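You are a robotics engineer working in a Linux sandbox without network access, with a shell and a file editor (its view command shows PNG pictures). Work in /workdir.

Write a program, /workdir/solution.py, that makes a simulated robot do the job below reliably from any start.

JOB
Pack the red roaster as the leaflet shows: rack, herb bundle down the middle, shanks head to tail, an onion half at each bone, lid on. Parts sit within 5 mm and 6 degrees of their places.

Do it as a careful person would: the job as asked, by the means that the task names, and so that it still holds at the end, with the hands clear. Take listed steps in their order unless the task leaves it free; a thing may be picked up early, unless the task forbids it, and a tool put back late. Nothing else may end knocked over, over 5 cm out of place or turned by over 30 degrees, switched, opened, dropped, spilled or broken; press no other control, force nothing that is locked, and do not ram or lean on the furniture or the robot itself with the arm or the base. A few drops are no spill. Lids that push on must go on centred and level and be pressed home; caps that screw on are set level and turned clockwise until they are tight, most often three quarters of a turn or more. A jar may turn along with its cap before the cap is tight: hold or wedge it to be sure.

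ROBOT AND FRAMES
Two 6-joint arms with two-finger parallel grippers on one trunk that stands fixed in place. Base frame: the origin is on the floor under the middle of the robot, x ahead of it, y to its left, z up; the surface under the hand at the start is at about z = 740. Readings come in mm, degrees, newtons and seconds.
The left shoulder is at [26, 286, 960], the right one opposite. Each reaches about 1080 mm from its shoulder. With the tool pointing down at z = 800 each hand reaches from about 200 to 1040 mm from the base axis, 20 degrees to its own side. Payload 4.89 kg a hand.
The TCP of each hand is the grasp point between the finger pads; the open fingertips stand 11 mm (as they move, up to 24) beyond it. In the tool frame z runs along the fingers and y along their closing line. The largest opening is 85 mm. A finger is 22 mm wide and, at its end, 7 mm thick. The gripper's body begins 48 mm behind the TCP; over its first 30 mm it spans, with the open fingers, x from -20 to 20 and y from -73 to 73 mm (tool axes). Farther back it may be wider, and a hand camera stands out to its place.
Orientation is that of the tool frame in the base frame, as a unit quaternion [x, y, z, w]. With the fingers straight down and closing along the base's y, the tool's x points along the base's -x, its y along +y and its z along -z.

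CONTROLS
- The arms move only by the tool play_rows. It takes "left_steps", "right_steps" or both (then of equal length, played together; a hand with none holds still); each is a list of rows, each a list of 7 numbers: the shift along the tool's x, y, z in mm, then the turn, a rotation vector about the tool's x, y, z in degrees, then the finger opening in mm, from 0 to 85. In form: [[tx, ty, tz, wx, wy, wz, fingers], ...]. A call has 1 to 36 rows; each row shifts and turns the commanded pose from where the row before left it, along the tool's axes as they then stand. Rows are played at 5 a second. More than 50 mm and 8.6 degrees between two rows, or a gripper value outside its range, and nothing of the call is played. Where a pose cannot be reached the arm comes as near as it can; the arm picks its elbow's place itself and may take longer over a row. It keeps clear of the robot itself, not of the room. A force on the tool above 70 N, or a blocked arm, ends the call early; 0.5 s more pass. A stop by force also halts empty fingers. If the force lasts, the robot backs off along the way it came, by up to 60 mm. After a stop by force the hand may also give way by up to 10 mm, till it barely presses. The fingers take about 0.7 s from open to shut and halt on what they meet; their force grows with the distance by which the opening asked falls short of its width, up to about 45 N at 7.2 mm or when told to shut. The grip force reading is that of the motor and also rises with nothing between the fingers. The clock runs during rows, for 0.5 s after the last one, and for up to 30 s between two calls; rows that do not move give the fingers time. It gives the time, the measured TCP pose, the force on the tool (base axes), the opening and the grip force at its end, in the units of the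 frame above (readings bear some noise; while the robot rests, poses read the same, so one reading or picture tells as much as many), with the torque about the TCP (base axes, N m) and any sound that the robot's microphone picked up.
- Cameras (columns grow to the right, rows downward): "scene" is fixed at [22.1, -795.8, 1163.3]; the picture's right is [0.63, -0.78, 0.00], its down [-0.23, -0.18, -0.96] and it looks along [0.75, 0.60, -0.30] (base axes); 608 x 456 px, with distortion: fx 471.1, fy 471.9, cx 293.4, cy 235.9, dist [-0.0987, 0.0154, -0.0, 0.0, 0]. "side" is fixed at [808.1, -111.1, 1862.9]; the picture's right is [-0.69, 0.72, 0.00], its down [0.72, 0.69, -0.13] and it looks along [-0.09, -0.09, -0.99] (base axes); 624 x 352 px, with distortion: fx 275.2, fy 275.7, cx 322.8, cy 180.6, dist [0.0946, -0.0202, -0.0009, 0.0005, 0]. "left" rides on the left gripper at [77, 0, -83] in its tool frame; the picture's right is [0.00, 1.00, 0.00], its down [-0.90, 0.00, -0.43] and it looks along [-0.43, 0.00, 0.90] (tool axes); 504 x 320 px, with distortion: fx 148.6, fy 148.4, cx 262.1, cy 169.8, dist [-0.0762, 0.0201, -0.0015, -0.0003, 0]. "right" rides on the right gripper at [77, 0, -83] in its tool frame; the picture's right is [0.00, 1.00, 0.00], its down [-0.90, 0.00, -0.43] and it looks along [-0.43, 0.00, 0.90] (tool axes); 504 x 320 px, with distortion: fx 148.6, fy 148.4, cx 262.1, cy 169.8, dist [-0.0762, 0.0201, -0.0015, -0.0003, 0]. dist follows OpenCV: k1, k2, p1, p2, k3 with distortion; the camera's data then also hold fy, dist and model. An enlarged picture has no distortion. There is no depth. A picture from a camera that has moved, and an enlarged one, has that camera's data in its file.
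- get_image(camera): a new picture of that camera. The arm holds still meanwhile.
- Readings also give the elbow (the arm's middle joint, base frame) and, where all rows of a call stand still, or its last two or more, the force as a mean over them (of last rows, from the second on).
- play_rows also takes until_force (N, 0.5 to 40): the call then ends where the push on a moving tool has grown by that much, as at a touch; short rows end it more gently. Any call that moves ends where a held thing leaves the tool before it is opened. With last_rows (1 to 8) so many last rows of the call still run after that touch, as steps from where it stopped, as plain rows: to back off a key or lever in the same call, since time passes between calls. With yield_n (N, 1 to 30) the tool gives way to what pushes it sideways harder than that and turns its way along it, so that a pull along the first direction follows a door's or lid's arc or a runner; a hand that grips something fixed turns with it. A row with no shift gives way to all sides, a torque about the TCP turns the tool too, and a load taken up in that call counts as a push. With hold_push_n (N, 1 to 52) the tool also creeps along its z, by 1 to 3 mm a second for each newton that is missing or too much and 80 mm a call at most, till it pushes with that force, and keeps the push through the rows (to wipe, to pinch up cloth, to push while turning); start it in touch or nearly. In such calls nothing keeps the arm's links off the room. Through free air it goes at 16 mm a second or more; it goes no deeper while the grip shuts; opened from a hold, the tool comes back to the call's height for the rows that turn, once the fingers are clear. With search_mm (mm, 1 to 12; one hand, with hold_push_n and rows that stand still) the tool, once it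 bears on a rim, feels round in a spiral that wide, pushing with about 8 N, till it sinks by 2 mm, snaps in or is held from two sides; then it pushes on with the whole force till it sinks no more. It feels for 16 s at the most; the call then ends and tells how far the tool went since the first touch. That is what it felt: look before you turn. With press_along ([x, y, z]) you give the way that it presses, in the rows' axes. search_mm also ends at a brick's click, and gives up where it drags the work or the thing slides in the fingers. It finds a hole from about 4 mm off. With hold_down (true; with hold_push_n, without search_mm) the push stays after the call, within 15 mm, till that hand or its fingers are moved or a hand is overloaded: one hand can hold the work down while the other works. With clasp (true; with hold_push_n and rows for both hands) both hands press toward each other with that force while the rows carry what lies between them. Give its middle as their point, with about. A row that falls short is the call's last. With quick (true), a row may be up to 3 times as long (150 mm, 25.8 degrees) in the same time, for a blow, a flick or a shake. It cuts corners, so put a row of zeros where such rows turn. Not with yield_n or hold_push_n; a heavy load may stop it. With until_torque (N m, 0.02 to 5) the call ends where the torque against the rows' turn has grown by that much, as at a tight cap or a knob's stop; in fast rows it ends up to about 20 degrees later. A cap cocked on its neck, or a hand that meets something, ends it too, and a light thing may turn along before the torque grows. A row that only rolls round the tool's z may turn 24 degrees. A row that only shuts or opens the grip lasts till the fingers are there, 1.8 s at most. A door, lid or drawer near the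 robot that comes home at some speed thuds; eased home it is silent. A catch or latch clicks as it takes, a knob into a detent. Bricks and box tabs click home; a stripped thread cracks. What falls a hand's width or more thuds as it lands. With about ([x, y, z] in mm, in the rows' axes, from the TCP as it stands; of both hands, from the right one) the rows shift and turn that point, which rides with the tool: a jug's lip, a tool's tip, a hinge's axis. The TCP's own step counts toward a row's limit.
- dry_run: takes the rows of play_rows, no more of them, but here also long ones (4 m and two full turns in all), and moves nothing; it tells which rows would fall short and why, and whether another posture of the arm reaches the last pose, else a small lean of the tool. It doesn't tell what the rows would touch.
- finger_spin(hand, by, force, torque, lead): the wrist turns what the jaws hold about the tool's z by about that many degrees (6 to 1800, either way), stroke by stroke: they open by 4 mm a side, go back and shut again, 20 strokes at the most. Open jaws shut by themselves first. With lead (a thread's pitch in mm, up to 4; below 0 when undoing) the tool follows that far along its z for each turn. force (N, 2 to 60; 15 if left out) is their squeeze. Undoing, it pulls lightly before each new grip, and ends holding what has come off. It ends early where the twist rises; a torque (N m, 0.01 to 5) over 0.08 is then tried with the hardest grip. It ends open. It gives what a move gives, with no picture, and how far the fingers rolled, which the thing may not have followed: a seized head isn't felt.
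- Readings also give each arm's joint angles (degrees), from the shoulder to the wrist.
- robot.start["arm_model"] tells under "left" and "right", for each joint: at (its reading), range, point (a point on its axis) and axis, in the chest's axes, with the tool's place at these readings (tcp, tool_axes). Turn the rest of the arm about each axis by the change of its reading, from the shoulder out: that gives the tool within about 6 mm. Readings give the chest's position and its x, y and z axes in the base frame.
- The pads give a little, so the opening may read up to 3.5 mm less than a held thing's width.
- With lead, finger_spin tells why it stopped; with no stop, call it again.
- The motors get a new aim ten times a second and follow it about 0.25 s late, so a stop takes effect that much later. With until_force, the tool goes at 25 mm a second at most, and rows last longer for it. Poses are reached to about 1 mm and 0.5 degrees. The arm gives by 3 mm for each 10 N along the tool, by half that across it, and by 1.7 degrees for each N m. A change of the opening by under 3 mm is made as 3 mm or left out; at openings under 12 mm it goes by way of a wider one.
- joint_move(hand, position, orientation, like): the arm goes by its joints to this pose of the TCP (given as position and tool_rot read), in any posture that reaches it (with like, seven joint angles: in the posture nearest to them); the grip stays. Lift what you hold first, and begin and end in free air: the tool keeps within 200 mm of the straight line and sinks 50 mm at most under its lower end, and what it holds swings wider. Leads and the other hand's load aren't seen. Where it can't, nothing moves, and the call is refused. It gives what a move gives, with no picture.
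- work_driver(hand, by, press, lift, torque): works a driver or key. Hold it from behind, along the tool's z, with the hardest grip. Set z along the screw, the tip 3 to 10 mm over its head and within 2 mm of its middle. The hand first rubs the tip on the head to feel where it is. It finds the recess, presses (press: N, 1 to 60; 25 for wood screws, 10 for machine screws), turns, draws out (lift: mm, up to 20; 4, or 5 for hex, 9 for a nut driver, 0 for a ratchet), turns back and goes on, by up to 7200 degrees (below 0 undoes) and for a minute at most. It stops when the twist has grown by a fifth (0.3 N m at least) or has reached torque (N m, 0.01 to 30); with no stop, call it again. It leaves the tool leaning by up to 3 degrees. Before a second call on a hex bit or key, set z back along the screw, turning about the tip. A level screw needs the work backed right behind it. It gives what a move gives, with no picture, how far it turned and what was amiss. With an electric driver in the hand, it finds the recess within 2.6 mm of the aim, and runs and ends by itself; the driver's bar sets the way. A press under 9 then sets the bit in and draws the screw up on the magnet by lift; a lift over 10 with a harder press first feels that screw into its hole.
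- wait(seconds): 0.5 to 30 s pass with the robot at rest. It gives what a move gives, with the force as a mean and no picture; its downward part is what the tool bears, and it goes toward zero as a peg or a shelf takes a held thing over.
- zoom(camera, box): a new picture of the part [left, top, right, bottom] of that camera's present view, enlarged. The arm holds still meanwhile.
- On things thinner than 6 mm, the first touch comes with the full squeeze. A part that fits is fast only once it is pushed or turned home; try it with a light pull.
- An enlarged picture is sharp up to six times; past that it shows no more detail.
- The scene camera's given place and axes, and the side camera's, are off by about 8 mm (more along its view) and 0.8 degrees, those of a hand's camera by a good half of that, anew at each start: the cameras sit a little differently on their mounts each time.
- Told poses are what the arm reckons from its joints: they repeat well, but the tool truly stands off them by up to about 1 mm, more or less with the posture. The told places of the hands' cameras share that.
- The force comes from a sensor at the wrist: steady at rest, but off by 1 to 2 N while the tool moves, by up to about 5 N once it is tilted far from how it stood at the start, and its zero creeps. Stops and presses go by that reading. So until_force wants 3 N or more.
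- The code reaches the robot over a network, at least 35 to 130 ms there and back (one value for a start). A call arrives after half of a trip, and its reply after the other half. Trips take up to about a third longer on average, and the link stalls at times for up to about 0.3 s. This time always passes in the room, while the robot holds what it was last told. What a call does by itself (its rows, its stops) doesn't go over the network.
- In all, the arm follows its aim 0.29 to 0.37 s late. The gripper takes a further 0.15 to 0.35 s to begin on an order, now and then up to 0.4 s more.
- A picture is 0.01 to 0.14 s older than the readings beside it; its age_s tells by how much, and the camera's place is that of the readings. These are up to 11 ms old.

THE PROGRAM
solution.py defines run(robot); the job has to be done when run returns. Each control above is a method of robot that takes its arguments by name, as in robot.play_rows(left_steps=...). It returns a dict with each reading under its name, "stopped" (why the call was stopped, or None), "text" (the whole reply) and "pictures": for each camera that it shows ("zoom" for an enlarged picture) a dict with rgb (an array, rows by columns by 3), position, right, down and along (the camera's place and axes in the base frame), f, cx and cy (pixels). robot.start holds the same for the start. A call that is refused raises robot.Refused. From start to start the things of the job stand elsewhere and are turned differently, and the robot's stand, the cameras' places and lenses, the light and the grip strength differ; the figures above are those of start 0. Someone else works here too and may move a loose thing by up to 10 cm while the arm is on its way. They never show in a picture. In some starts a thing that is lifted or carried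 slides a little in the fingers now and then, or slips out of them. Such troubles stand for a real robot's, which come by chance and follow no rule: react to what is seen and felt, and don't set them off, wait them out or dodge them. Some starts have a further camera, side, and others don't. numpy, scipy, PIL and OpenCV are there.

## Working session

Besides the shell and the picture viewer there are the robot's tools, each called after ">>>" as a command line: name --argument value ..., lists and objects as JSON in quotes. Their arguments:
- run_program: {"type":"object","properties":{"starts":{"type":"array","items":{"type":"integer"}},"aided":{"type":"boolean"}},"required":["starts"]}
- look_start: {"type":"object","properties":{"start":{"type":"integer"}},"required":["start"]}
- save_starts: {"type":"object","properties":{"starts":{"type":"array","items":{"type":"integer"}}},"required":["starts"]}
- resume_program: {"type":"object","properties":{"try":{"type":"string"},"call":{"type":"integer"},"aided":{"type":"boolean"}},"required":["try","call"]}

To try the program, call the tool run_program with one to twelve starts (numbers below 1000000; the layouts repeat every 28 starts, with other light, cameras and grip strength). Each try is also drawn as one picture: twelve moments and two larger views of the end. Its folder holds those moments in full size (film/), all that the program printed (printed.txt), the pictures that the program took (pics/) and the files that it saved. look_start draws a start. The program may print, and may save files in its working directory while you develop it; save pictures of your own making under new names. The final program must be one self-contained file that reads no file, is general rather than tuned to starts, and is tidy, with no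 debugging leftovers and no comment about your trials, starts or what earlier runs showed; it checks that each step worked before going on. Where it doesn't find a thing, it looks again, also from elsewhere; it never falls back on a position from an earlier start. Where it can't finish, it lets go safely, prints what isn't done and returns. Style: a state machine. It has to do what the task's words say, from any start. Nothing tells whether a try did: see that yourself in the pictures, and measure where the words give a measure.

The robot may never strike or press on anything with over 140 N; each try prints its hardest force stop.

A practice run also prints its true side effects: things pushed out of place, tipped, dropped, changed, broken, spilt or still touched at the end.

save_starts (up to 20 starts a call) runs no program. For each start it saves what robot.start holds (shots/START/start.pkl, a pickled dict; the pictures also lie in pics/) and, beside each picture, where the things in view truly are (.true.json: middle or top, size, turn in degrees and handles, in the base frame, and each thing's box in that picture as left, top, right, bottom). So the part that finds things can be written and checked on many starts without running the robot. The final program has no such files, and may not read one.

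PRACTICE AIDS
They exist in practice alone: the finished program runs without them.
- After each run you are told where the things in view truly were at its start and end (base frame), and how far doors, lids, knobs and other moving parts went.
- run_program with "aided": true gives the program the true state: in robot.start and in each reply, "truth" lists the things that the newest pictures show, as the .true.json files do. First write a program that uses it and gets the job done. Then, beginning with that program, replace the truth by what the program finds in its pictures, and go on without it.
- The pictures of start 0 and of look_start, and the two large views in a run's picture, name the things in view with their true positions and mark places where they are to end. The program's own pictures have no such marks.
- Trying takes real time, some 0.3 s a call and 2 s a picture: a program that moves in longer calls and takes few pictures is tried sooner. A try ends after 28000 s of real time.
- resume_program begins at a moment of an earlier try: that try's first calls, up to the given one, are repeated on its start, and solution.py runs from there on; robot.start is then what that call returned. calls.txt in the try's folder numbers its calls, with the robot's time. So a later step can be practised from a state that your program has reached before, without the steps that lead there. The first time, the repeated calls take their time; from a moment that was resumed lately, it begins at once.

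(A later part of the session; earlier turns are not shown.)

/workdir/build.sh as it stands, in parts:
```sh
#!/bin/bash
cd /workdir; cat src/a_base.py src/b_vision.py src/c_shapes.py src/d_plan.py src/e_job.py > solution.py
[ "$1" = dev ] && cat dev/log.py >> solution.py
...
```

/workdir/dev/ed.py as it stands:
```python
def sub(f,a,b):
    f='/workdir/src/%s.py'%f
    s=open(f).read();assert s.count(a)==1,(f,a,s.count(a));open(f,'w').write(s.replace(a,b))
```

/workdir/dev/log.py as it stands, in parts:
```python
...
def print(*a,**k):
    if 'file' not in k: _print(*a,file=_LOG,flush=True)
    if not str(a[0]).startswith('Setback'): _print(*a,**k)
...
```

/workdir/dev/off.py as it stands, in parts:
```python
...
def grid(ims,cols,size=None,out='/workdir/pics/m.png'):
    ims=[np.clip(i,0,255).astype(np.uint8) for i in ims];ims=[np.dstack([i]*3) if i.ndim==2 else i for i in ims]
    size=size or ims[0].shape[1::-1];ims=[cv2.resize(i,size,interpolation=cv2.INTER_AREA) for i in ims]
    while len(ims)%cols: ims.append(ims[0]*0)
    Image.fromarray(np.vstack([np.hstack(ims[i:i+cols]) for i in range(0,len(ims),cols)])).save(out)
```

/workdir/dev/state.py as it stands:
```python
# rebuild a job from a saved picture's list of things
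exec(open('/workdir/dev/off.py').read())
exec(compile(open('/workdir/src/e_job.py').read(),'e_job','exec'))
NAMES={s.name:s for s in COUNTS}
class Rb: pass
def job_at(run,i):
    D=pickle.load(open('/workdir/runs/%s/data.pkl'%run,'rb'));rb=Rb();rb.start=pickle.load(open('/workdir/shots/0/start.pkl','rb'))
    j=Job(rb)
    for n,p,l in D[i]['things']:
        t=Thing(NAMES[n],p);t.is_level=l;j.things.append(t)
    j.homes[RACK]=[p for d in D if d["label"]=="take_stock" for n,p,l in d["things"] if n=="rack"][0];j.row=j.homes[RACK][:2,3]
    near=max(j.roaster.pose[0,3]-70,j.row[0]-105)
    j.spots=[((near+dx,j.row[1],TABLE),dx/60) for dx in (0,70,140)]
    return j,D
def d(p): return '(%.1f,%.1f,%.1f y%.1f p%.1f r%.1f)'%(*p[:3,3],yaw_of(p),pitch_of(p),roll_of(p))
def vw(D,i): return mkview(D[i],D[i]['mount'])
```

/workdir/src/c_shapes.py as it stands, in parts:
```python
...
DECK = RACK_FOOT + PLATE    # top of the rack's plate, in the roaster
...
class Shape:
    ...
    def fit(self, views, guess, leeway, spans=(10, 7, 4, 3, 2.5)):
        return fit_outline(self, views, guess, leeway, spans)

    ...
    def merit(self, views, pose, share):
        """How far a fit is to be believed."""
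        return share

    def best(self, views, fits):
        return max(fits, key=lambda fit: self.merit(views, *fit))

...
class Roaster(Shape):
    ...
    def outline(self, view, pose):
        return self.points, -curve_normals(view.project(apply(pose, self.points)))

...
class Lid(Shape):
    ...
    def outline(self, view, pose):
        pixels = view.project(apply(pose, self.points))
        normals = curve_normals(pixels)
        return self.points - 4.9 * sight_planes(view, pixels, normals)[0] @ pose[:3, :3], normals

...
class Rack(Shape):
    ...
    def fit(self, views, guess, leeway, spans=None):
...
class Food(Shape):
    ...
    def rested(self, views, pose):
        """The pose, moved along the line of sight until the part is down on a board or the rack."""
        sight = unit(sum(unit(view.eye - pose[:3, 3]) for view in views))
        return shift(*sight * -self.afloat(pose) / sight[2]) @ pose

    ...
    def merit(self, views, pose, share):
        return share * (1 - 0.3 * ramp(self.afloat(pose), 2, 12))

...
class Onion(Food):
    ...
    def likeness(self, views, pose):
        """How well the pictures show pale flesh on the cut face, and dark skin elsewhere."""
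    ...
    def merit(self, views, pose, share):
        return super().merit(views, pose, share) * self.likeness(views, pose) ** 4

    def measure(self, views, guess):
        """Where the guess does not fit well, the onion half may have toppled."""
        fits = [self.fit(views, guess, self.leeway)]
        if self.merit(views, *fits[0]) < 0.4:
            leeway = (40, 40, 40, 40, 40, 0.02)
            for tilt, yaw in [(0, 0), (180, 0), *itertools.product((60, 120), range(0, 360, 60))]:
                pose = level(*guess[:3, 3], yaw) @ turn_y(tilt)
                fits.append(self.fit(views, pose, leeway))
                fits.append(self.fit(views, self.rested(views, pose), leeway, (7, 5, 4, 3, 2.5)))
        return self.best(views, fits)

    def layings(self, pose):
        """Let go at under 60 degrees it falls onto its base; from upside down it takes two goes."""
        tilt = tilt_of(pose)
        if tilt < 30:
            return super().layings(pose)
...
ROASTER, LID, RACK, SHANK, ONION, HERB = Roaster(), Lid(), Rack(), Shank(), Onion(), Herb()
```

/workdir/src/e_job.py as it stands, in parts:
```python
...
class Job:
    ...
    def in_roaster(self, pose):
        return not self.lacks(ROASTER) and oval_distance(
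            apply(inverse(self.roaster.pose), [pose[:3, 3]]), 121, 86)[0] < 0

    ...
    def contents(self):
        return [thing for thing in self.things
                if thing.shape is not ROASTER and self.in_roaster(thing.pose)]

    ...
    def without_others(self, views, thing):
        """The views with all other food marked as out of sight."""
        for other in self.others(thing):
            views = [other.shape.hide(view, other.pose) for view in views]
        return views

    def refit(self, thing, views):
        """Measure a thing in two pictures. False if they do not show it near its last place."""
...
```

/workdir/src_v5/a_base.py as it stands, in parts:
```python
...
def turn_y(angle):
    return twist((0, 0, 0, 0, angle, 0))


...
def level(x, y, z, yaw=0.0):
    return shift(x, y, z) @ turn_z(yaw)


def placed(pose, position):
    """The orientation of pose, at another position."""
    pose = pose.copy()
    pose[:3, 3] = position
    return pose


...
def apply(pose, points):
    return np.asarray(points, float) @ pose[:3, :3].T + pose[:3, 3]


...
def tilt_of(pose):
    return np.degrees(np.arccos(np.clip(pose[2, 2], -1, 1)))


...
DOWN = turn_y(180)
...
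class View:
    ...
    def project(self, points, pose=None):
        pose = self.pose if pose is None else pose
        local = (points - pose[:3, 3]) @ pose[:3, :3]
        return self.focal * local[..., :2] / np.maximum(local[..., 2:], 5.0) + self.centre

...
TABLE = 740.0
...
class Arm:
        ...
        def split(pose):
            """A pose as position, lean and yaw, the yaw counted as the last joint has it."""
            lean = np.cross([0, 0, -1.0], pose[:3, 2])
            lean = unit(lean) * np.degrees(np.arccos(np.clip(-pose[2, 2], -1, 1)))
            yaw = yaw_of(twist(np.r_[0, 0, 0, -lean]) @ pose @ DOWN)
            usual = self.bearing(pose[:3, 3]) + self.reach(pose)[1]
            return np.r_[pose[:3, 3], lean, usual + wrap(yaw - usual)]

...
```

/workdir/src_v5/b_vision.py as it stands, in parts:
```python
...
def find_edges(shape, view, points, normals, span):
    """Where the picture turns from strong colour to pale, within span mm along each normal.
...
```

```bash
cd /workdir && cat > dev/t49.py <<'EOF'
src=open('/workdir/dev/t48.py').read().split("if __name__")[0];exec(src)
def two(c):
    run,i,k,T=c
    j,D=job_at(run,i);th=j.things[k];V=j.without_others([vw(D,i),vw(D,i+1)],th)
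    j.refit(th,V);p=th.pose;sh=ONION.fit(V,p,ONION.leeway,(2.5,))[1]
    o=[]
    for tilt in (180,):
        g=level(*p[:2,3],TABLE+(DECK if j.in_roaster(p) else 6)+14)@turn_y(tilt)
        q,s=ONION.fit(V,g,(40,40,2 if j.in_roaster(p) else 8,0.02,0.02,0.02))
        o.append('up: share %.2f like %.2f xy %.1f z %.1f'%(s,ONION.likeness(V,q),np.hypot(*(q[:2,3]-T['centre'][:2])),q[2,3]-T['centre'][2]))
    return '%s %d true %d got %.0f share %.2f like %.2f afloat %.1f | %s'%(run,i,T['tilt'],tilt_of(p),sh,ONION.likeness(V,p),apply(p,ONION.points)[:,2].min()-TABLE,o[0])
if __name__=='__main__':
    sel=[c for c in C if c[3]['tilt']>140]+[c for c in C if 100<c[3]['tilt']<=140][::3]
    for l in mp.Pool(2).map(two,sel): print(l)
EOF
timeout 570 python3 dev/t49.py; grep -n "def fit_outline" -A62 src/b_vision.py
```

```text
030_start105 109 true 180 got 162 share 0.88 like 0.96 afloat 12.2 | up: share 0.87 like 0.96 xy 0.5 z 1.7
030_start146 210 true 180 got 178 share 0.97 like 0.96 afloat 1.0 | up: share 0.97 like 0.96 xy 0.8 z 1.7
031_start140 75 true 180 got 162 share 0.49 like 0.88 afloat 17.3 | up: share 0.48 like 0.89 xy 1.6 z 4.1
031_start88 82 true 180 got 173 share 0.97 like 0.97 afloat 0.4 | up: share 0.97 like 0.97 xy 0.6 z 1.6
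035_start205 112 true 180 got 136 share 0.99 like 0.92 afloat -5.6 | up: share 0.95 like 0.92 xy 0.6 z -0.7
035_start205 114 true 180 got 179 share 0.96 like 0.96 afloat 1.0 | up: share 0.96 like 0.96 xy 1.0 z 1.3
037_start208 132 true 180 got 168 share 0.99 like 0.97 afloat 14.8 | up: share 0.93 like 0.97 xy 1.7 z 2.4
037_start218 63 true 180 got 158 share 1.00 like 0.99 afloat 10.9 | up: share 0.93 like 0.99 xy 0.9 z 1.3
037_start218 66 true 180 got 153 share 0.94 like 0.98 afloat 10.5 | up: share 0.89 like 0.98 xy 1.1 z 1.4
037_start222 94 true 180 got 143 share 1.00 like 0.94 afloat -5.7 | up: share 0.97 like 0.94 xy 1.3 z 0.4
037_start222 99 true 180 got 144 share 1.00 like 0.94 afloat -6.0 | up: share 0.96 like 0.94 xy 1.2 z 0.1
037_start222 101 true 180 got 171 share 0.97 like 0.98 afloat -0.1 | up: share 0.97 like 0.98 xy 1.2 z 1.8
038_start193 56 true 180 got 175 share 0.98 like 0.99 afloat 13.5 | up: share 0.98 like 0.99 xy 0.6 z 0.7
038_start193 60 true 180 got 161 share 0.98 like 0.99 afloat 9.4 | up: share 0.96 like 0.99 xy 0.6 z 0.4
038_start197 48 true 180 got 133 share 0.49 like 1.00 afloat 18.0 | up: share 0.46 like 1.00 xy 1.4 z 3.8
038_start197 51 true 180 got 144 share 0.66 like 0.88 afloat 14.6 | up: share 0.62 like 0.88 xy 0.9 z 3.5
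038_start197 54 true 180 got 137 share 0.48 like 0.88 afloat 11.3 | up: share 0.42 like 0.87 xy 1.0 z 1.5
038_start197 57 true 180 got 129 share 0.54 like 0.87 afloat 15.6 | up: share 0.49 like 0.86 xy 1.1 z 3.6
038_start197 61 true 180 got 129 share 0.54 like 0.86 afloat 15.7 | up: share 0.50 like 0.86 xy 1.0 z 3.6
038_start197 63 true 180 got 142 share 0.46 like 0.87 afloat 15.0 | up: share 0.36 like 0.85 xy 3.8 z 2.3
038_start197 67 true 180 got 129 share 0.48 like 0.93 afloat 2.7 | up: share 0.48 like 0.71 xy 1.7 z 3.1
038_start197 70 true 180 got 144 share 0.69 like 0.86 afloat 14.9 | up: share 0.67 like 0.85 xy 0.4 z 4.2
038_start197 73 true 180 got 144 share 0.64 like 0.86 afloat 14.6 | up: share 0.60 like 0.86 xy 0.7 z 3.4
038_start197 76 true 180 got 125 share 0.53 like 0.82 afloat 15.5 | up: share 0.49 like 0.82 xy 0.3 z 2.6
038_start197 78 true 180 got 124 share 0.50 like 0.67 afloat 15.6 | up: share 0.50 like 0.67 xy 0.6 z 1.4
038_start197 82 true 180 got 144 share 0.48 like 0.90 afloat 11.4 | up: share 0.45 like 0.90 xy 0.9 z -0.2
038_start197 85 true 180 got 138 share 0.52 like 0.85 afloat 14.8 | up: share 0.45 like 0.85 xy 0.2 z 2.9
038_start199 63 true 180 got 149 share 0.98 like 0.99 afloat 9.4 | up: share 0.96 like 0.99 xy 0.4 z 0.7
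038_start199 82 true 180 got 158 share 0.94 like 0.99 afloat 10.5 | up: share 0.92 like 0.99 xy 0.7 z 0.6
038_start199 85 true 180 got 132 share 0.96 like 0.99 afloat 10.6 | up: share 0.94 like 0.99 xy 0.3 z 0.7
038_start199 89 true 180 got 149 share 0.97 like 0.99 afloat 10.3 | up: share 0.94 like 0.99 xy 0.6 z 1.1
038_start199 92 true 180 got 160 share 0.97 like 0.99 afloat 11.1 | up: share 0.93 like 0.99 xy 0.6 z 1.1
038_start199 97 true 180 got 119 share 0.87 like 0.96 afloat -5.2 | up: share 0.87 like 0.95 xy 0.2 z -0.9
038_start199 104 true 180 got 177 share 0.89 like 0.94 afloat -1.8 | up: share 0.90 like 0.94 xy 0.8 z -1.5
038_start199 106 true 180 got 169 share 0.92 like 0.95 afloat -0.6 | up: share 0.92 like 0.95 xy 0.4 z 1.3
030_start105 115 true 120 got 119 share 1.00 like 0.96 afloat 0.5 | up: share 0.78 like 0.92 xy 2.2 z -3.1
030_start88 84 true 120 got 114 share 0.78 like 0.91 afloat 11.8 | up: share 0.58 like 0.85 xy 3.5 z -4.2
030_start88 95 true 120 got 119 share 0.76 like 0.93 afloat 10.4 | up: share 0.55 like 0.89 xy 3.9 z -5.2
030_start88 103 true 120 got 115 share 0.78 like 0.94 afloat 10.2 | up: share 0.57 like 0.89 xy 3.7 z -5.3
030_start88 109 true 120 got 118 share 0.83 like 0.95 afloat 10.8 | up: share 0.58 like 0.90 xy 3.6 z -5.1
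030_start88 115 true 120 got 118 share 0.76 like 0.93 afloat 10.8 | up: share 0.57 like 0.90 xy 4.1 z -4.8
031_start140 81 true 120 got 117 share 0.98 like 0.95 afloat 0.9 | up: share 0.66 like 0.85 xy 4.6 z -2.5
035_start199 246 true 120 got 120 share 0.98 like 0.94 afloat 11.7 | up: share 0.76 like 0.88 xy 4.1 z -2.8
035_start199 271 true 120 got 119 share 0.95 like 0.97 afloat -1.3 | up: share 0.74 like 0.83 xy 4.4 z -3.3
037_start201 66 true 120 got 112 share 0.81 like 0.97 afloat 13.8 | up: share 0.64 like 0.94 xy 4.6 z -3.4
037_start201 75 true 120 got 112 share 0.91 like 0.99 afloat 12.2 | up: share 0.82 like 0.97 xy 3.7 z -5.4
037_start201 83 true 120 got 115 share 0.92 like 0.98 afloat 11.4 | up: share 0.74 like 0.95 xy 3.3 z -6.3
037_start201 94 true 120 got 117 share 0.83 like 0.97 afloat 10.4 | up: share 0.64 like 0.93 xy 4.0 z -5.6
037_start205 55 true 119 got 108 share 0.99 like 0.98 afloat 12.9 | up: share 0.88 like 0.98 xy 5.7 z -4.0
037_start205 65 true 120 got 108 share 0.99 like 0.97 afloat 13.6 | up: share 0.86 like 0.95 xy 5.3 z -3.7
037_start205 73 true 120 got 106 share 0.91 like 0.98 afloat 14.6 | up: share 0.82 like 0.97 xy 5.5 z -4.2
037_start205 84 true 119 got 116 share 0.98 like 0.98 afloat 12.1 | up: share 0.82 like 0.97 xy 4.5 z -5.0
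037_start208 85 true 120 got 119 share 0.94 like 0.93 afloat 12.5 | up: share 0.70 like 0.84 xy 2.9 z -4.3
037_start208 120 true 119 got 120 share 0.88 like 0.95 afloat 11.5 | up: share 0.68 like 0.89 xy 2.7 z -4.2
037_start208 127 true 119 got 119 share 0.79 like 0.96 afloat 11.2 | up: share 0.64 like 0.91 xy 2.9 z -3.7
037_start213 62 true 120 got 125 share 0.83 like 0.89 afloat -0.7 | up: share 0.67 like 0.82 xy 2.6 z -3.7
037_start218 92 true 120 got 118 share 0.98 like 0.94 afloat 12.4 | up: share 0.62 like 0.88 xy 3.5 z -4.4
038_start193 73 true 120 got 167 share 0.97 like 0.89 afloat -1.9 | up: share 0.96 like 0.89 xy 3.8 z -4.3
038_start193 92 true 120 got 106 share 0.91 like 0.98 afloat 13.8 | up: share 0.80 like 0.97 xy 5.3 z -3.7
038_start193 107 true 120 got 117 share 0.97 like 0.95 afloat 1.0 | up: share 0.77 like 0.93 xy 4.5 z -1.4
038_start199 69 true 120 got 118 share 1.00 like 0.97 afloat 0.4 | up: share 0.78 like 0.94 xy 4.0 z -3.0
038_start201 75 true 120 got 117 share 0.73 like 0.93 afloat 12.2 | up: share 0.50 like 0.88 xy 3.3 z -4.8
038_start201 83 true 120 got 121 share 0.94 like 0.93 afloat 0.5 | up: share 0.55 like 0.82 xy 3.3 z -0.6
038_start208 56 true 120 got 124 share 0.80 like 0.96 afloat 11.3 | up: share 0.77 like 0.96 xy 3.2 z -4.4
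038_start208 90 true 120 got 114 share 0.98 like 0.99 afloat 11.6 | up: share 0.70 like 0.97 xy 3.9 z -6.3
66:def fit_outline(shape, views, guess, leeway, spans):
67-    """Fit a shape's outline to pictures. Gives the pose and the share of the outline that fits."""
68-    pose, share = guess, 0.0
69-    for span in spans:
70-        points, planes, offsets, in_sight = [], [], [], 0
71-        for view in views:
72-            outline, normals = shape.outline(view, pose)
73-            if len(outline) < 5:
74-                continue
75-            pixels, found, visible = find_edges(shape, view, apply(pose, outline), normals, span)
76-            plane, offset = sight_planes(view, pixels[found], normals[found])
77-            points.append(outline[found])
78-            planes.append(plane)
79-            offsets.append(offset)
80-            in_sight += (visible | found).sum()
81-        if sum(map(len, points)) < 15:
82-            return pose, 0.0
83-        pose, miss = settle(pose, np.concatenate(points), np.concatenate(planes),
84-                            np.concatenate(offsets), guess, leeway, max(1.2, span / 2))
85-        share = (np.abs(miss) < shape.slack).sum() / max(in_sight, 40)
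86-    return pose, share
87-
88-
89-def rectify(view, frame, half, pace):
90-    """The picture as it lies on a frame's x-y plane, and which of its pixels were in sight."""
91-    x, y = (np.arange(-size, size + pace / 2, pace) for size in half)
92-    points = apply(frame, np.stack([*np.meshgrid(x, y), np.zeros((len(y), len(x)))], -1))
93-    pixels = view.project(points).astype(np.float32)
94-    fine = pace / max(view.mm_per_pixel(frame[:3, 3]), 0.05)
95-    colour = blurred(view.colour, fine / 2) if fine > 2 else view.colour
96-    image = cv2.remap(colour, pixels, None, cv2.INTER_LINEAR, borderMode=cv2.BORDER_REPLICATE)
97-    return image, cv2.remap(view.free, pixels, None, cv2.INTER_NEAREST) > 0, points
98-
99-
100-def hues(colour):
101-    """How much more red, and more blue, than green there is, as logarithms."""
102-    logs = np.log(colour + 6.0)
103-    return logs[..., 0] - logs[..., 1], logs[..., 2] - logs[..., 1]
104-
105-
106-def ramp(value, low, high):
107-    """0 at low and beyond, 1 at high and beyond."""
108-    return np.clip((value - low) / (high - low), 0, 1)
109-
110-
111-# ---------------------------------------------------------------------------------------------
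112-# The rack, known by its holes. Its frame lies in the top of its plate, x along its length.
113-
114-HOLE_PITCH = (17.74, 17.64)
115-HOLES = np.array([(i, j) for i in range(-5, 6) for j in range(-3, 4)
116-                  if abs(i) + abs(j) <= 6 and (j or abs(i) < 4)])
117-PLATE = 9.2                 # top of the plate over the rack's feet
118-
119-
120-def hole_spots(view, frame, half):
121-    """The middles of dark dots that are a hole's size on this plane."""
122-    pace = 0.6
123-    image, in_sight, points = rectify(view, frame, half, pace)
124-    shade = np.log(image.mean(2) + 8)
125-    ring = cv2.circle(np.zeros((21, 21), np.uint8), (10, 10), 10, 1, 1)
126-    depth = cv2.erode(blurred(shade, 1.2), ring) - blurred(shade, 2)
127-    clear = cv2.erode(in_sight.astype(np.uint8), ring, borderValue=0) > 0
128-    peaks = (depth == cv2.dilate(depth, np.ones((15, 15)))) & (depth > 0.1) & clear
```

```bash
cd /workdir && cat > /tmp/e.py <<'EOF'
exec(open('/workdir/dev/ed.py').read())
sub('c_shapes','''        return super().merit(views, pose, share) * self.likeness(views, pose) ** 4
''','''        """Upside down it looks much as it does at a steep lean, in which it would not rest."""
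        odds = 1.09 if tilt_of(pose) > 179 else 1.0
        return super().merit(views, pose, share) * self.likeness(views, pose) ** 4 * odds
''')
sub('c_shapes','''                fits.append(self.fit(views, self.rested(views, pose), leeway, (7, 5, 4, 3, 2.5)))
        return self.best(views, fits)
''','''                fits.append(self.fit(views, self.rested(views, pose), leeway, (7, 5, 4, 3, 2.5)))
        pose = self.best(views, fits)[0]
        if tilt_of(pose) > 90:
            upturned = self.rested(views, placed(DOWN, pose[:3, 3]))
            fits.append(self.fit(views, upturned, (40, 40, 3, 0.02, 0.02, 0.02)))
        return self.best(views, fits)
''')
EOF
python3 /tmp/e.py; timeout 570 python3 dev/t48.py 1 v
```

```text
168 168 104s
30 80 11 lost 0 tilt>15: 2 rms [37.12  4.6   4.9 ] z>4 3
80 110 34 lost 1 tilt>15: 3 rms [10.26  2.14  4.61] z>4 6
110 140 88 lost 0 tilt>15: 3 rms [10.94  1.54  1.64] z>4 3
140 181 35 lost 2 tilt>15: 13 rms [26.4   1.84  4.87] z>4 13
   030_start10 76 True true 77 got 180 xy 4.1 z -8.8
   030_start10 80 True true 84 got 117 xy 1.2 z -2.3
   030_start10 84 True true 84 got 105 xy 3.9 z 2.4
   030_start10 127 True true 95 got 78 xy 1.9 z -2.2
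   031_start105 88 True true 74 got 140 xy 14.0 z 12.3
   031_start140 75 True true 180 got 162 xy 1.0 z 8.1
   038_start193 66 True true 120 got 180 xy 3.6 z -5.5
   038_start193 73 True true 120 got 180 xy 3.7 z -4.5
   038_start193 94 True true 132 got 163 xy 4.9 z -2.9
   038_start197 48 True true 180 got 133 xy 3.0 z 11.2
   038_start197 51 True true 180 got 144 xy 2.8 z 7.4
   038_start197 54 True true 180 got 137 xy 2.1 z 4.4
   038_start197 57 True true 180 got 129 xy 3.5 z 8.6
   038_start197 61 True true 180 got 129 xy 3.5 z 8.8
   038_start197 63 True true 180 got 142 xy 2.2 z 7.9
   038_start197 67 True true 180 got 129 xy 3.8 z -4.2
   038_start197 70 True true 180 got 144 xy 3.0 z 7.7
   038_start197 76 True true 180 got 125 xy 2.9 z 8.5
   038_start197 78 False true 180 got 124 xy 2.8 z 8.7
   038_start197 82 False true 180 got 163 xy 1.6 z 1.3
   038_start197 85 True true 180 got 138 xy 2.9 z 7.9
```

```bash
cd /workdir && sed -n 1,65p src/b_vision.py; cat > dev/t50.py <<'EOF'
exec(open('/workdir/dev/state.py').read())
ims=[]
for run,i in (('038_start197',51),('038_start197',57),('038_start197',76)):
    j,D=job_at(run,i);th=[t for t in j.contents() if t.shape is ONION][0]
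    T=min((t for t in D[i]['truth'] if 'onion' in t['name']),key=lambda t:np.hypot(*(th.pose[:2,3]-t['centre'][:2])))
    p=placed(DOWN,T['centre'])
    for k in (i,i+1):
        v=vw(D,k);o,n=ONION.outline(v,p);px,found,vis=find_edges(ONION,v,apply(p,o),n,4)
        c=v.project(p[:3,3]).astype(int);S=5
        im=np.clip(255*(v.rgb/255.)**0.6,0,255).astype(np.uint8)[max(c[1]-50,0):c[1]+50,max(c[0]-50,0):c[0]+50];org=np.maximum(c-50,0)
        im=cv2.resize(im,None,fx=S,fy=S,interpolation=cv2.INTER_CUBIC)
        for q,f,m in zip(px,found,v.project(apply(p,o))):
            cv2.circle(im,tuple(((m-org+.5)*S).astype(int)),1,(0,255,255),-1)
            if f: cv2.circle(im,tuple(((q-org+.5)*S).astype(int)),2,(255,255,0),-1)
        ims.append(im)
grid(ims,3,(500,500))
EOF
python3 dev/t50.py
```

```text
# ---------------------------------------------------------------------------------------------
# Fitting a pose to what is seen

# Leeways: how far a fit may shift and turn from its first guess, in the part's axes.
LOOSE = (40, 40, 40, 40, 40, 40)
FLAT = (40, 40, 0.05, 0.02, 0.02, 40)


def sight_planes(view, pixels, normals):
    """The planes through the camera and these short lines in its picture: normals and offsets."""
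    along = np.c_[-normals[:, 1], normals[:, 0]]
    planes = unit(np.cross(view.rays(pixels), view.rays(pixels + along)))
    return planes, planes @ view.eye


def crossing(views, points):
    """Where two cameras' lines of sight through these points meet, and by how much they miss."""
    first, second = (unit(point - view.eye) for view, point in zip(views, points))
    far = np.linalg.lstsq(np.c_[first, -second], views[1].eye - views[0].eye, rcond=None)[0]
    ends = views[0].eye + far[0] * first, views[1].eye + far[1] * second
    return (ends[0] + ends[1]) / 2, np.linalg.norm(ends[0] - ends[1])


def settle(pose, points, planes, offsets, guess, leeway, scale):
    """The pose that lays the part's points into their planes. Also gives each point's miss."""
    stiff = 1 / np.square(leeway)
    for _ in range(4):
        miss = (apply(pose, points) * planes).sum(1) - offsets
        local = planes @ pose[:3, :3]
        slope = np.c_[local, np.radians(np.cross(points, local))]
        weight = 0.25 / (1 + (miss / scale) ** 2) ** 2
        step = np.linalg.solve((slope.T * weight) @ slope + np.diag(stiff),
                               -(slope.T * weight) @ miss - stiff * untwist(inverse(guess) @ pose))
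        pose = pose @ twist(step)
    return pose, (apply(pose, points) * planes).sum(1) - offsets


def find_edges(shape, view, points, normals, span):
    """Where the picture turns from strong colour to pale, within span mm along each normal.

    Gives the pixels, whether each is an edge, and whether each point is in sight.
    """
    pixels = view.project(points)
    offsets = np.linspace(-span - 3, span + 3, 61)
    pace = offsets[1] - offsets[0]
    per_mm = normals / view.mm_per_pixel(points)[:, None]
    probes = pixels[:, None] + per_mm[:, None] * offsets[:, None]
    profiles = np.array(shape.pallors(*np.moveaxis(sample(view.colour, probes), -1, 0)))
    blur = max(0.8, span / 6, np.median(view.mm_per_pixel(points))) / pace
    rise = gaussian_filter1d(profiles, blur, order=1, mode="nearest") * blur * 2.5
    contrast = rise / (gaussian_filter1d(profiles, blur, mode="nearest") + 10)
    hidden = gaussian_filter1d(1.0 - view.sees(probes), blur, mode="nearest") > 0.05
    peak = (rise >= np.roll(rise, 1, -1)) & (rise > np.roll(rise, -1, -1))
    contrast *= peak & ~hidden & (np.abs(offsets) <= span)
    score = contrast * np.exp(-0.5 * (offsets / span) ** 2)
    kind, row = score.max(2).argmax(0), np.arange(len(points))
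    best = score[kind, row].argmax(1).clip(1, 59)
    before, top, after = (rise[kind, row, best + k] for k in (-1, 0, 1))
    fine = (0.5 * (before - after) / np.minimum(before - 2 * top + after, -1e-6)).clip(-1, 1)
    found = contrast[kind, row, best] > 0.22
    return pixels + per_mm * (offsets[best] + fine * pace)[:, None], found, ~hidden[:, 30]
```

View /workdir/pics/m.png

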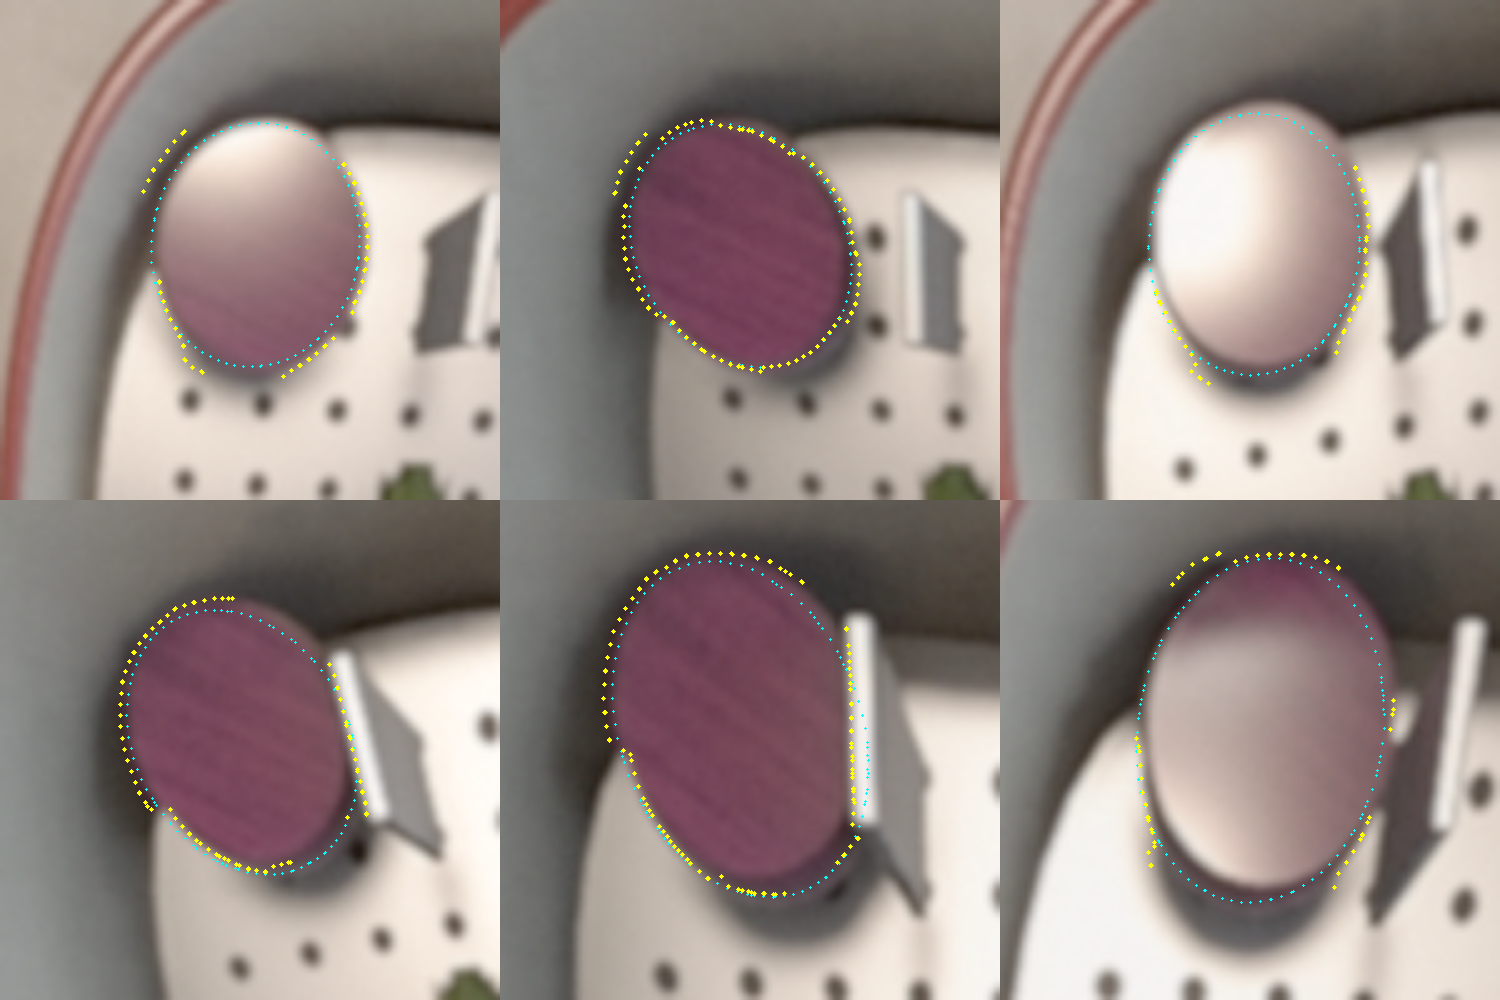

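```bash
cd /workdir && ls && cat build.sh && wc -l src/* && cat src/a_base.py
```

```text
__pycache__
build.sh
dev
pics
runs
shots
solution.py
src
src_v0
src_v1
src_v2
src_v3
src_v4
src_v5
start0
tab.py
#!/bin/bash
cd /workdir; cat src/a_base.py src/b_vision.py src/c_shapes.py src/d_plan.py src/e_job.py > solution.py
[ "$1" = dev ] && cat dev/log.py >> solution.py
[ -n "$2" ] && cat dev/$2.py >> solution.py
python3 -m py_compile solution.py && wc -l solution.py
  396 src/a_base.py
  231 src/b_vision.py
  554 src/c_shapes.py
  178 src/d_plan.py
  606 src/e_job.py
 1965 total
"""Pack the red roaster as its leaflet shows: rack, herb bundle, shanks, onion halves, lid.

Both hand cameras are calibrated on the holes of the rack. Every part is found by fitting its
shape to pictures from these cameras, taken with a grasp that keeps the gripper off its
neighbours, watched in the hand, set down and measured again. Food that the right arm cannot
take straight to its place is first put on a free spot of the table and stood upright there.

Lengths are in mm, angles in degrees, and a pose is a 4 x 4 matrix.
"""
import copy
import functools
import itertools
from collections import namedtuple

import cv2
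import numpy as np
from scipy.ndimage import gaussian_filter1d, map_coordinates
from scipy.optimize import least_squares
from scipy.spatial import cKDTree
from scipy.spatial.transform import Rotation


# ---------------------------------------------------------------------------------------------
# Poses

def shift(x, y, z):
    pose = np.eye(4)
    pose[:3, 3] = x, y, z
    return pose


def twist(vector):
    """The pose of a shift (first three numbers) and a rotation vector (last three)."""
    pose = shift(*vector[:3])
    pose[:3, :3] = cv2.Rodrigues(np.radians(np.asarray(vector[3:6], float)))[0]
    return pose


def untwist(pose):
    return np.r_[pose[:3, 3], Rotation.from_matrix(pose[:3, :3]).as_rotvec(degrees=True)]


def turn_x(angle):
    return twist((0, 0, 0, angle, 0, 0))


def turn_y(angle):
    return twist((0, 0, 0, 0, angle, 0))


def turn_z(angle):
    return twist((0, 0, 0, 0, 0, angle))


def level(x, y, z, yaw=0.0):
    return shift(x, y, z) @ turn_z(yaw)


def placed(pose, position):
    """The orientation of pose, at another position."""
    pose = pose.copy()
    pose[:3, 3] = position
    return pose


def inverse(pose):
    return np.linalg.inv(pose)


def apply(pose, points):
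    return np.asarray(points, float) @ pose[:3, :3].T + pose[:3, 3]


def wrap(angle, period=360.0):
    return (angle + period / 2) % period - period / 2


def yaw_of(pose):
    return np.degrees(np.arctan2(pose[1, 0], pose[0, 0]))


def roll_of(pose):
    return np.degrees(np.arctan2(pose[2, 1], pose[2, 2]))


def pitch_of(pose):
    return -np.degrees(np.arcsin(np.clip(pose[2, 0], -1, 1)))


def tilt_of(pose):
    return np.degrees(np.arccos(np.clip(pose[2, 2], -1, 1)))


def unit(vectors):
    return vectors / np.maximum(np.linalg.norm(vectors, axis=-1, keepdims=True), 1e-9)


def gap(a, b):
    """How far apart two poses are in the plane of the table."""
    return float(np.linalg.norm(a[:2, 3] - b[:2, 3]))


def miss_of(a, b):
    """How far apart two poses are in space."""
    return float(np.linalg.norm(a[:3, 3] - b[:3, 3]))


def oval(half_x, half_y, power, count):
    """Points round a superellipse."""
    angle = np.linspace(0, 2 * np.pi, count, endpoint=False)
    x, y = half_x * np.cos(angle), half_y * np.sin(angle)
    size = (np.abs(x / half_x) ** power + np.abs(y / half_y) ** power) ** (1 / power)
    return np.c_[x / size, y / size, np.zeros(count)]


# ---------------------------------------------------------------------------------------------
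# The gripper, in the tool frame

DOWN = turn_y(180)


def fingertip(opening):
    """How far the fingertips stand beyond the TCP."""
    return np.sqrt(57.5 ** 2 - (opening / 2 - 5.5) ** 2) - 33.0


def fingertips(tool, opening):
    """The middles of both fingertips, for a tool pose."""
    return apply(tool, [(0, side * (opening / 2 + 4), fingertip(opening)) for side in (1, -1)])


def finger_blocks(opening):
    """The links of one finger as convex blocks: half their width in x, and corners in y, z."""
    inner, tip, closed = opening / 2, fingertip(opening), 85.0 - opening
    knuckle = (inner + 31, tip - 47)
    crank = (68 - 0.0013 * closed ** 2, -87.5 + 0.3 * closed)
    return [
        (11.0, [(inner, tip), (inner + 7.5, tip), (inner + 7.5, tip - 37.5), (inner, tip - 37.5)]),
        (7.5, [(inner + 7, tip - 6.5), (inner + 13.5, tip - 6.5), (inner + 13.5, tip - 38),
               (inner + 7, tip - 38)]),
        (14.0, [(inner + 4, tip - 39), knuckle, crank, (19, -83), (7, -80), (inner, tip - 46)]),
        (19.5, [(0.7 * inner + 9, tip - 60), (19, -83), (7, -80), (0.7 * inner - 3, tip - 60)]),
        (15.0, [(0, -48), (17, -48), (42, -84), (0, -84)]),
    ]


# ---------------------------------------------------------------------------------------------
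# Pictures

class View:
    """One enlarged picture from a hand camera, with the camera's place."""

    def __init__(self, picture, arm):
        self.rgb = np.asarray(picture["rgb"])
        self.focal, self.centre = picture["f"], np.array([picture["cx"], picture["cy"]])
        self.told = camera_pose(picture)
        self.tool = self.told @ inverse(arm.camera)
        self.opening = arm.opening
        self.size = np.array(self.rgb.shape[1::-1])
        self.colour = blurred(self.rgb.astype(np.float32), 0.7)
        self.remount(arm.mount)

    def remount(self, mount):
        """Use this correction of the camera's told pose; mark what the fingers leave in sight."""
        self.pose = self.told @ mount
        self.eye = self.pose[:3, 3]
        self.free = np.ones(self.rgb.shape[:2], np.uint8)
        for half, corners in finger_blocks(self.opening):
            block = np.array([(x + dx, y + dy, z + dz) for y, z in corners for x in (-half, half)
                              for dx, dy, dz in 1.5 * np.r_[np.eye(3), -np.eye(3)]])
            for side in (1, -1):
                fill_hull(self.free, self.project(apply(self.tool, block * [1, side, 1])), 0)

    def project(self, points, pose=None):
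        pose = self.pose if pose is None else pose
        local = (points - pose[:3, 3]) @ pose[:3, :3]
        return self.focal * local[..., :2] / np.maximum(local[..., 2:], 5.0) + self.centre

    def rays(self, pixels):
        flat = (np.asarray(pixels, float) - self.centre) / self.focal
        return flat @ self.pose[:3, :2].T + self.pose[:3, 2]

    def on_plane(self, pixels, z):
        rays = self.rays(pixels)
        return self.eye + rays * (z - self.eye[2]) / np.minimum(rays[..., 2:], -1e-3)

    def mm_per_pixel(self, points):
        return (points - self.eye) @ self.pose[:3, 2] / self.focal

    def sees(self, pixels):
        return sample(self.free, pixels, order=0) > 0

    def cast(self):
        """The hues of the palest parts of the picture, which should be grey."""
        pale = self.colour.min(2)
        return np.array(hues(np.median(self.colour[pale >= np.percentile(pale, 70)], 0)))


def camera_pose(picture):
    pose = shift(*picture["position"])
    axes = np.array([picture["right"], picture["down"], picture["along"]], float).T
    pose[:3, :3] = Rotation.from_matrix(axes).as_matrix()
    return pose


def sample(image, pixels, order=1):
    """The values of an image at these pixels, zero outside it."""
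    if image.ndim == 3:
        return np.stack([sample(image[..., k], pixels) for k in range(image.shape[2])], -1)
    return map_coordinates(image, [pixels[..., 1], pixels[..., 0]], order=order)


def blurred(image, sigma):
    return cv2.GaussianBlur(image, (0, 0), sigma)


def fill_hull(image, pixels, value):
    corners = np.round(np.clip(pixels, -2e4, 2e4) * 8).astype(np.int32)
    cv2.fillConvexPoly(image, cv2.convexHull(corners), value, shift=3)


# ---------------------------------------------------------------------------------------------
# The arms

TABLE = 740.0
TRAVEL = TABLE + 170.0      # height of the TCP at which a hand and its load pass over everything
MOST_KNOCKS = 2             # hard stops after which an arm stays where it is
PARKED = {"left": (340, 680, 1060), "right": (430, -480, 1060)}
LINKS = (242.0, 100.0, 134.0)   # lengths from the TCP back to each wrist joint in turn
STRETCH = 816.0                 # length from the shoulder to the wrist, with the elbow straight


class Retry(Exception):
    """The step did not go as planned: look afresh and do it again."""


class GiveUp(Exception):
    """The job cannot be finished."""


class Arm:
    """Moves one arm and takes its pictures."""

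    def __init__(self, robot, name):
        self.robot, self.name = robot, name
        self.side = 1 if name == "left" else -1
        self.reading = robot.start
        self.shoulder = np.add(robot.start["chest position"],
                               robot.start["arm_model"][name]["point"][0])
        picture = robot.start["pictures"][name]
        self.camera = inverse(self.pose) @ camera_pose(picture)     # as told, in the tool frame
        self.lens = picture["f"], np.array([picture["cx"], picture["cy"]])
        self.frame = np.array(np.shape(picture["rgb"])[1::-1])
        self.mount = np.eye(4)      # from the camera's told pose to its true one
        self.asked = 85.0           # the opening that the fingers are sent to
        self.knocks = 0

    @property
    def pose(self):
        pose = shift(*self.reading[self.name + "_position"])
        pose[:3, :3] = Rotation.from_quat(self.reading[self.name + "_tool_rot"]).as_matrix()
        return pose

    @property
    def opening(self):
        return self.reading[self.name + "_width"]

    @property
    def squeeze(self):
        return self.reading[self.name + "_finger_force"]

    def bearing(self, point):
        """The direction from the shoulder to a point."""
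        return np.degrees(np.arctan2(*(point - self.shoulder)[1::-1]))

    def wrist(self, pose):
        """The middles of the three wrist joints at a tool pose, from the tool to the forearm."""
        last = pose[:3, 3] - LINKS[0] * pose[:3, 2]
        x, y, _ = last - self.shoulder
        heading = np.arctan2(y, x) + self.side * np.arcsin(min(LINKS[2] / np.hypot(x, y), 0.99))
        across = np.array([-np.sin(heading), np.cos(heading), 0.0])
        middle = last - LINKS[1] * unit(np.cross(pose[:3, 2], across))
        return np.array([last, middle, middle + self.side * LINKS[2] * across])

    def reach(self, pose):
        """What is left of the arm's reach (mm) and the last joint's angle, at a tool pose."""
        last, middle, first = self.wrist(pose)
        x, y, _ = (last - middle) @ pose[:3, :3]
        return STRETCH - np.linalg.norm(first - self.shoulder), -np.degrees(np.arctan2(y, -x))

    def reaches(self, pose, margin=6.0):
        """Whether the arm gets to a tool pose without folding the gripper against its wrist."""
        spare, spin = self.reach(pose)
        _, middle, first = self.wrist(pose)
        fold = unit(first - middle) @ pose[:3, 2]
        return spare > margin and abs(spin) < 168.0 and -0.9 < fold < 0.74

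    def path(self, start, goal, step, turn):
        """Poses along a straight way on which the last joint keeps within its range."""
        def split(pose):
            """A pose as position, lean and yaw, the yaw counted as the last joint has it."""
            lean = np.cross([0, 0, -1.0], pose[:3, 2])
            lean = unit(lean) * np.degrees(np.arccos(np.clip(-pose[2, 2], -1, 1)))
            yaw = yaw_of(twist(np.r_[0, 0, 0, -lean]) @ pose @ DOWN)
            usual = self.bearing(pose[:3, 3]) + self.reach(pose)[1]
            return np.r_[pose[:3, 3], lean, usual + wrap(yaw - usual)]

        first, last = split(start), split(goal)
        change = last - first
        angle = np.hypot(np.linalg.norm(change[3:6]), change[6]) + 0.2 * np.linalg.norm(change[3:6])
        count = int(max(1, np.ceil(np.linalg.norm(change[:3]) / step), np.ceil(angle / turn)))
        return [twist(q[:6]) @ turn_z(q[6]) @ DOWN for q in np.linspace(first, last, count + 1)[1:]]

    def play(self, poses, **options):
        """Play rows through these poses. Returns why the arm stopped early, or None."""
        if self.knocks > MOST_KNOCKS:
            raise GiveUp(f"the {self.name} arm keeps meeting something")
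        poses = [self.pose] + list(poses)
        rows = [[*map(float, untwist(inverse(a) @ b)), float(self.asked)]
                for a, b in zip(poses, poses[1:])]
        for first in range(0, len(rows), 36):
            steps = {self.name + "_steps": rows[first:first + 36]}
            self.reading = self.robot.play_rows(**steps, **options)
            reason = self.reading["stopped"]
            if reason:
                self.knocks += "its limit" in reason or "blocked" in reason
                return reason
        return None

    def move(self, *goals, step=45.0, turn=7.5, **options):
        """Move through these tool poses, by at most step mm and turn degrees in a row."""
        poses = [self.pose]
        for goal in goals:
            poses += self.path(poses[-1], goal, step, turn)
        return self.play(poses[1:], **options)

    def go(self, *goals, **options):
        """A move that nothing should stop."""
        reason = self.move(*goals, **options)
        if reason or miss_of(self.pose, goals[-1]) > 10:
            raise Retry(reason or f"the {self.name} arm falls short of its goal")

    def park(self):
        self.go(shift(*PARKED[self.name]) @ DOWN)

    def fingers(self, opening):
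        self.asked = float(np.clip(opening, 0.0, 85.0))
        rows = [[0.0] * 6 + [self.asked]] * 3
        self.reading = self.robot.play_rows(**{self.name + "_steps": rows})

    def within_reach(self, pose):
        """The pose, drawn toward the shoulder as far as the arm needs."""
        for _ in range(40):
            spare = self.reach(pose)[0]
            if spare > 6.0:
                break
            pose = shift(*unit(self.shoulder - pose[:3, 3])[:2] * (8.0 - spare), 0) @ pose
        return pose

    def picture(self, points):
        """An enlarged picture that holds these points."""
        local = apply(inverse(self.pose @ self.camera @ self.mount), points)
        pixels = self.lens[0] * local[:, :2] / np.maximum(local[:, 2:], 5.0) + self.lens[1]
        low, high = np.clip([pixels.min(0), pixels.max(0)], 0, self.frame)
        half = self.frame / 2 * np.clip(((high - low) / self.frame).max(), 1 / 6, 1.0)
        middle = np.clip((low + high) / 2, half, self.frame - half)
        box = [int(round(edge)) for edge in (*(middle - half), *(middle + half))]
        return View(self.robot.zoom(camera=self.name, box=box)["pictures"]["zoom"], self)

    def viewpoint(self, point, distance, slant=8.0, aside=0.0, swing=0.0):
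        """A tool pose from which the camera sees a point clear of the fingers.

        The camera stands back from the point by the angle slant, and more where the reach needs
        it. aside moves it sideways by an angle, and swing turns the whole round the point.
        """
        point = np.asarray(point, float)
        bearing = self.bearing(point) + self.side * 9.0
        for extra in range(0, 400, 4):
            back = min(slant + extra, 52.0)
            ease = max(0.0, 1 - max(0, extra - 20) / 60)
            frame = level(*point, bearing + swing * ease)
            away = distance + max(0, slant + extra - 52.0) * 4
            eye = apply(frame @ turn_y(-back) @ turn_x(-aside), [0, 0, away])
            pose = frame @ turn_y(min(0.0, 13.0 - back)) @ DOWN
            pose = placed(pose, eye - pose[:3, :3] @ self.camera[:3, 3])
            pose[2, 3] = max(pose[2, 3], TRAVEL - 25.0)
            if self.reaches(pose, 12.0):
                break
        return self.within_reach(pose)


def ball(point, radius, rise=None):
    """Points round a place, to frame a picture with."""
    rise = radius if rise is None else rise
    ring = oval(radius, radius, 2, 12) + np.asarray(point, float)
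    return np.r_[ring, [np.add(point, [0, 0, rise]), np.add(point, [0, 0, -rise])]]
```

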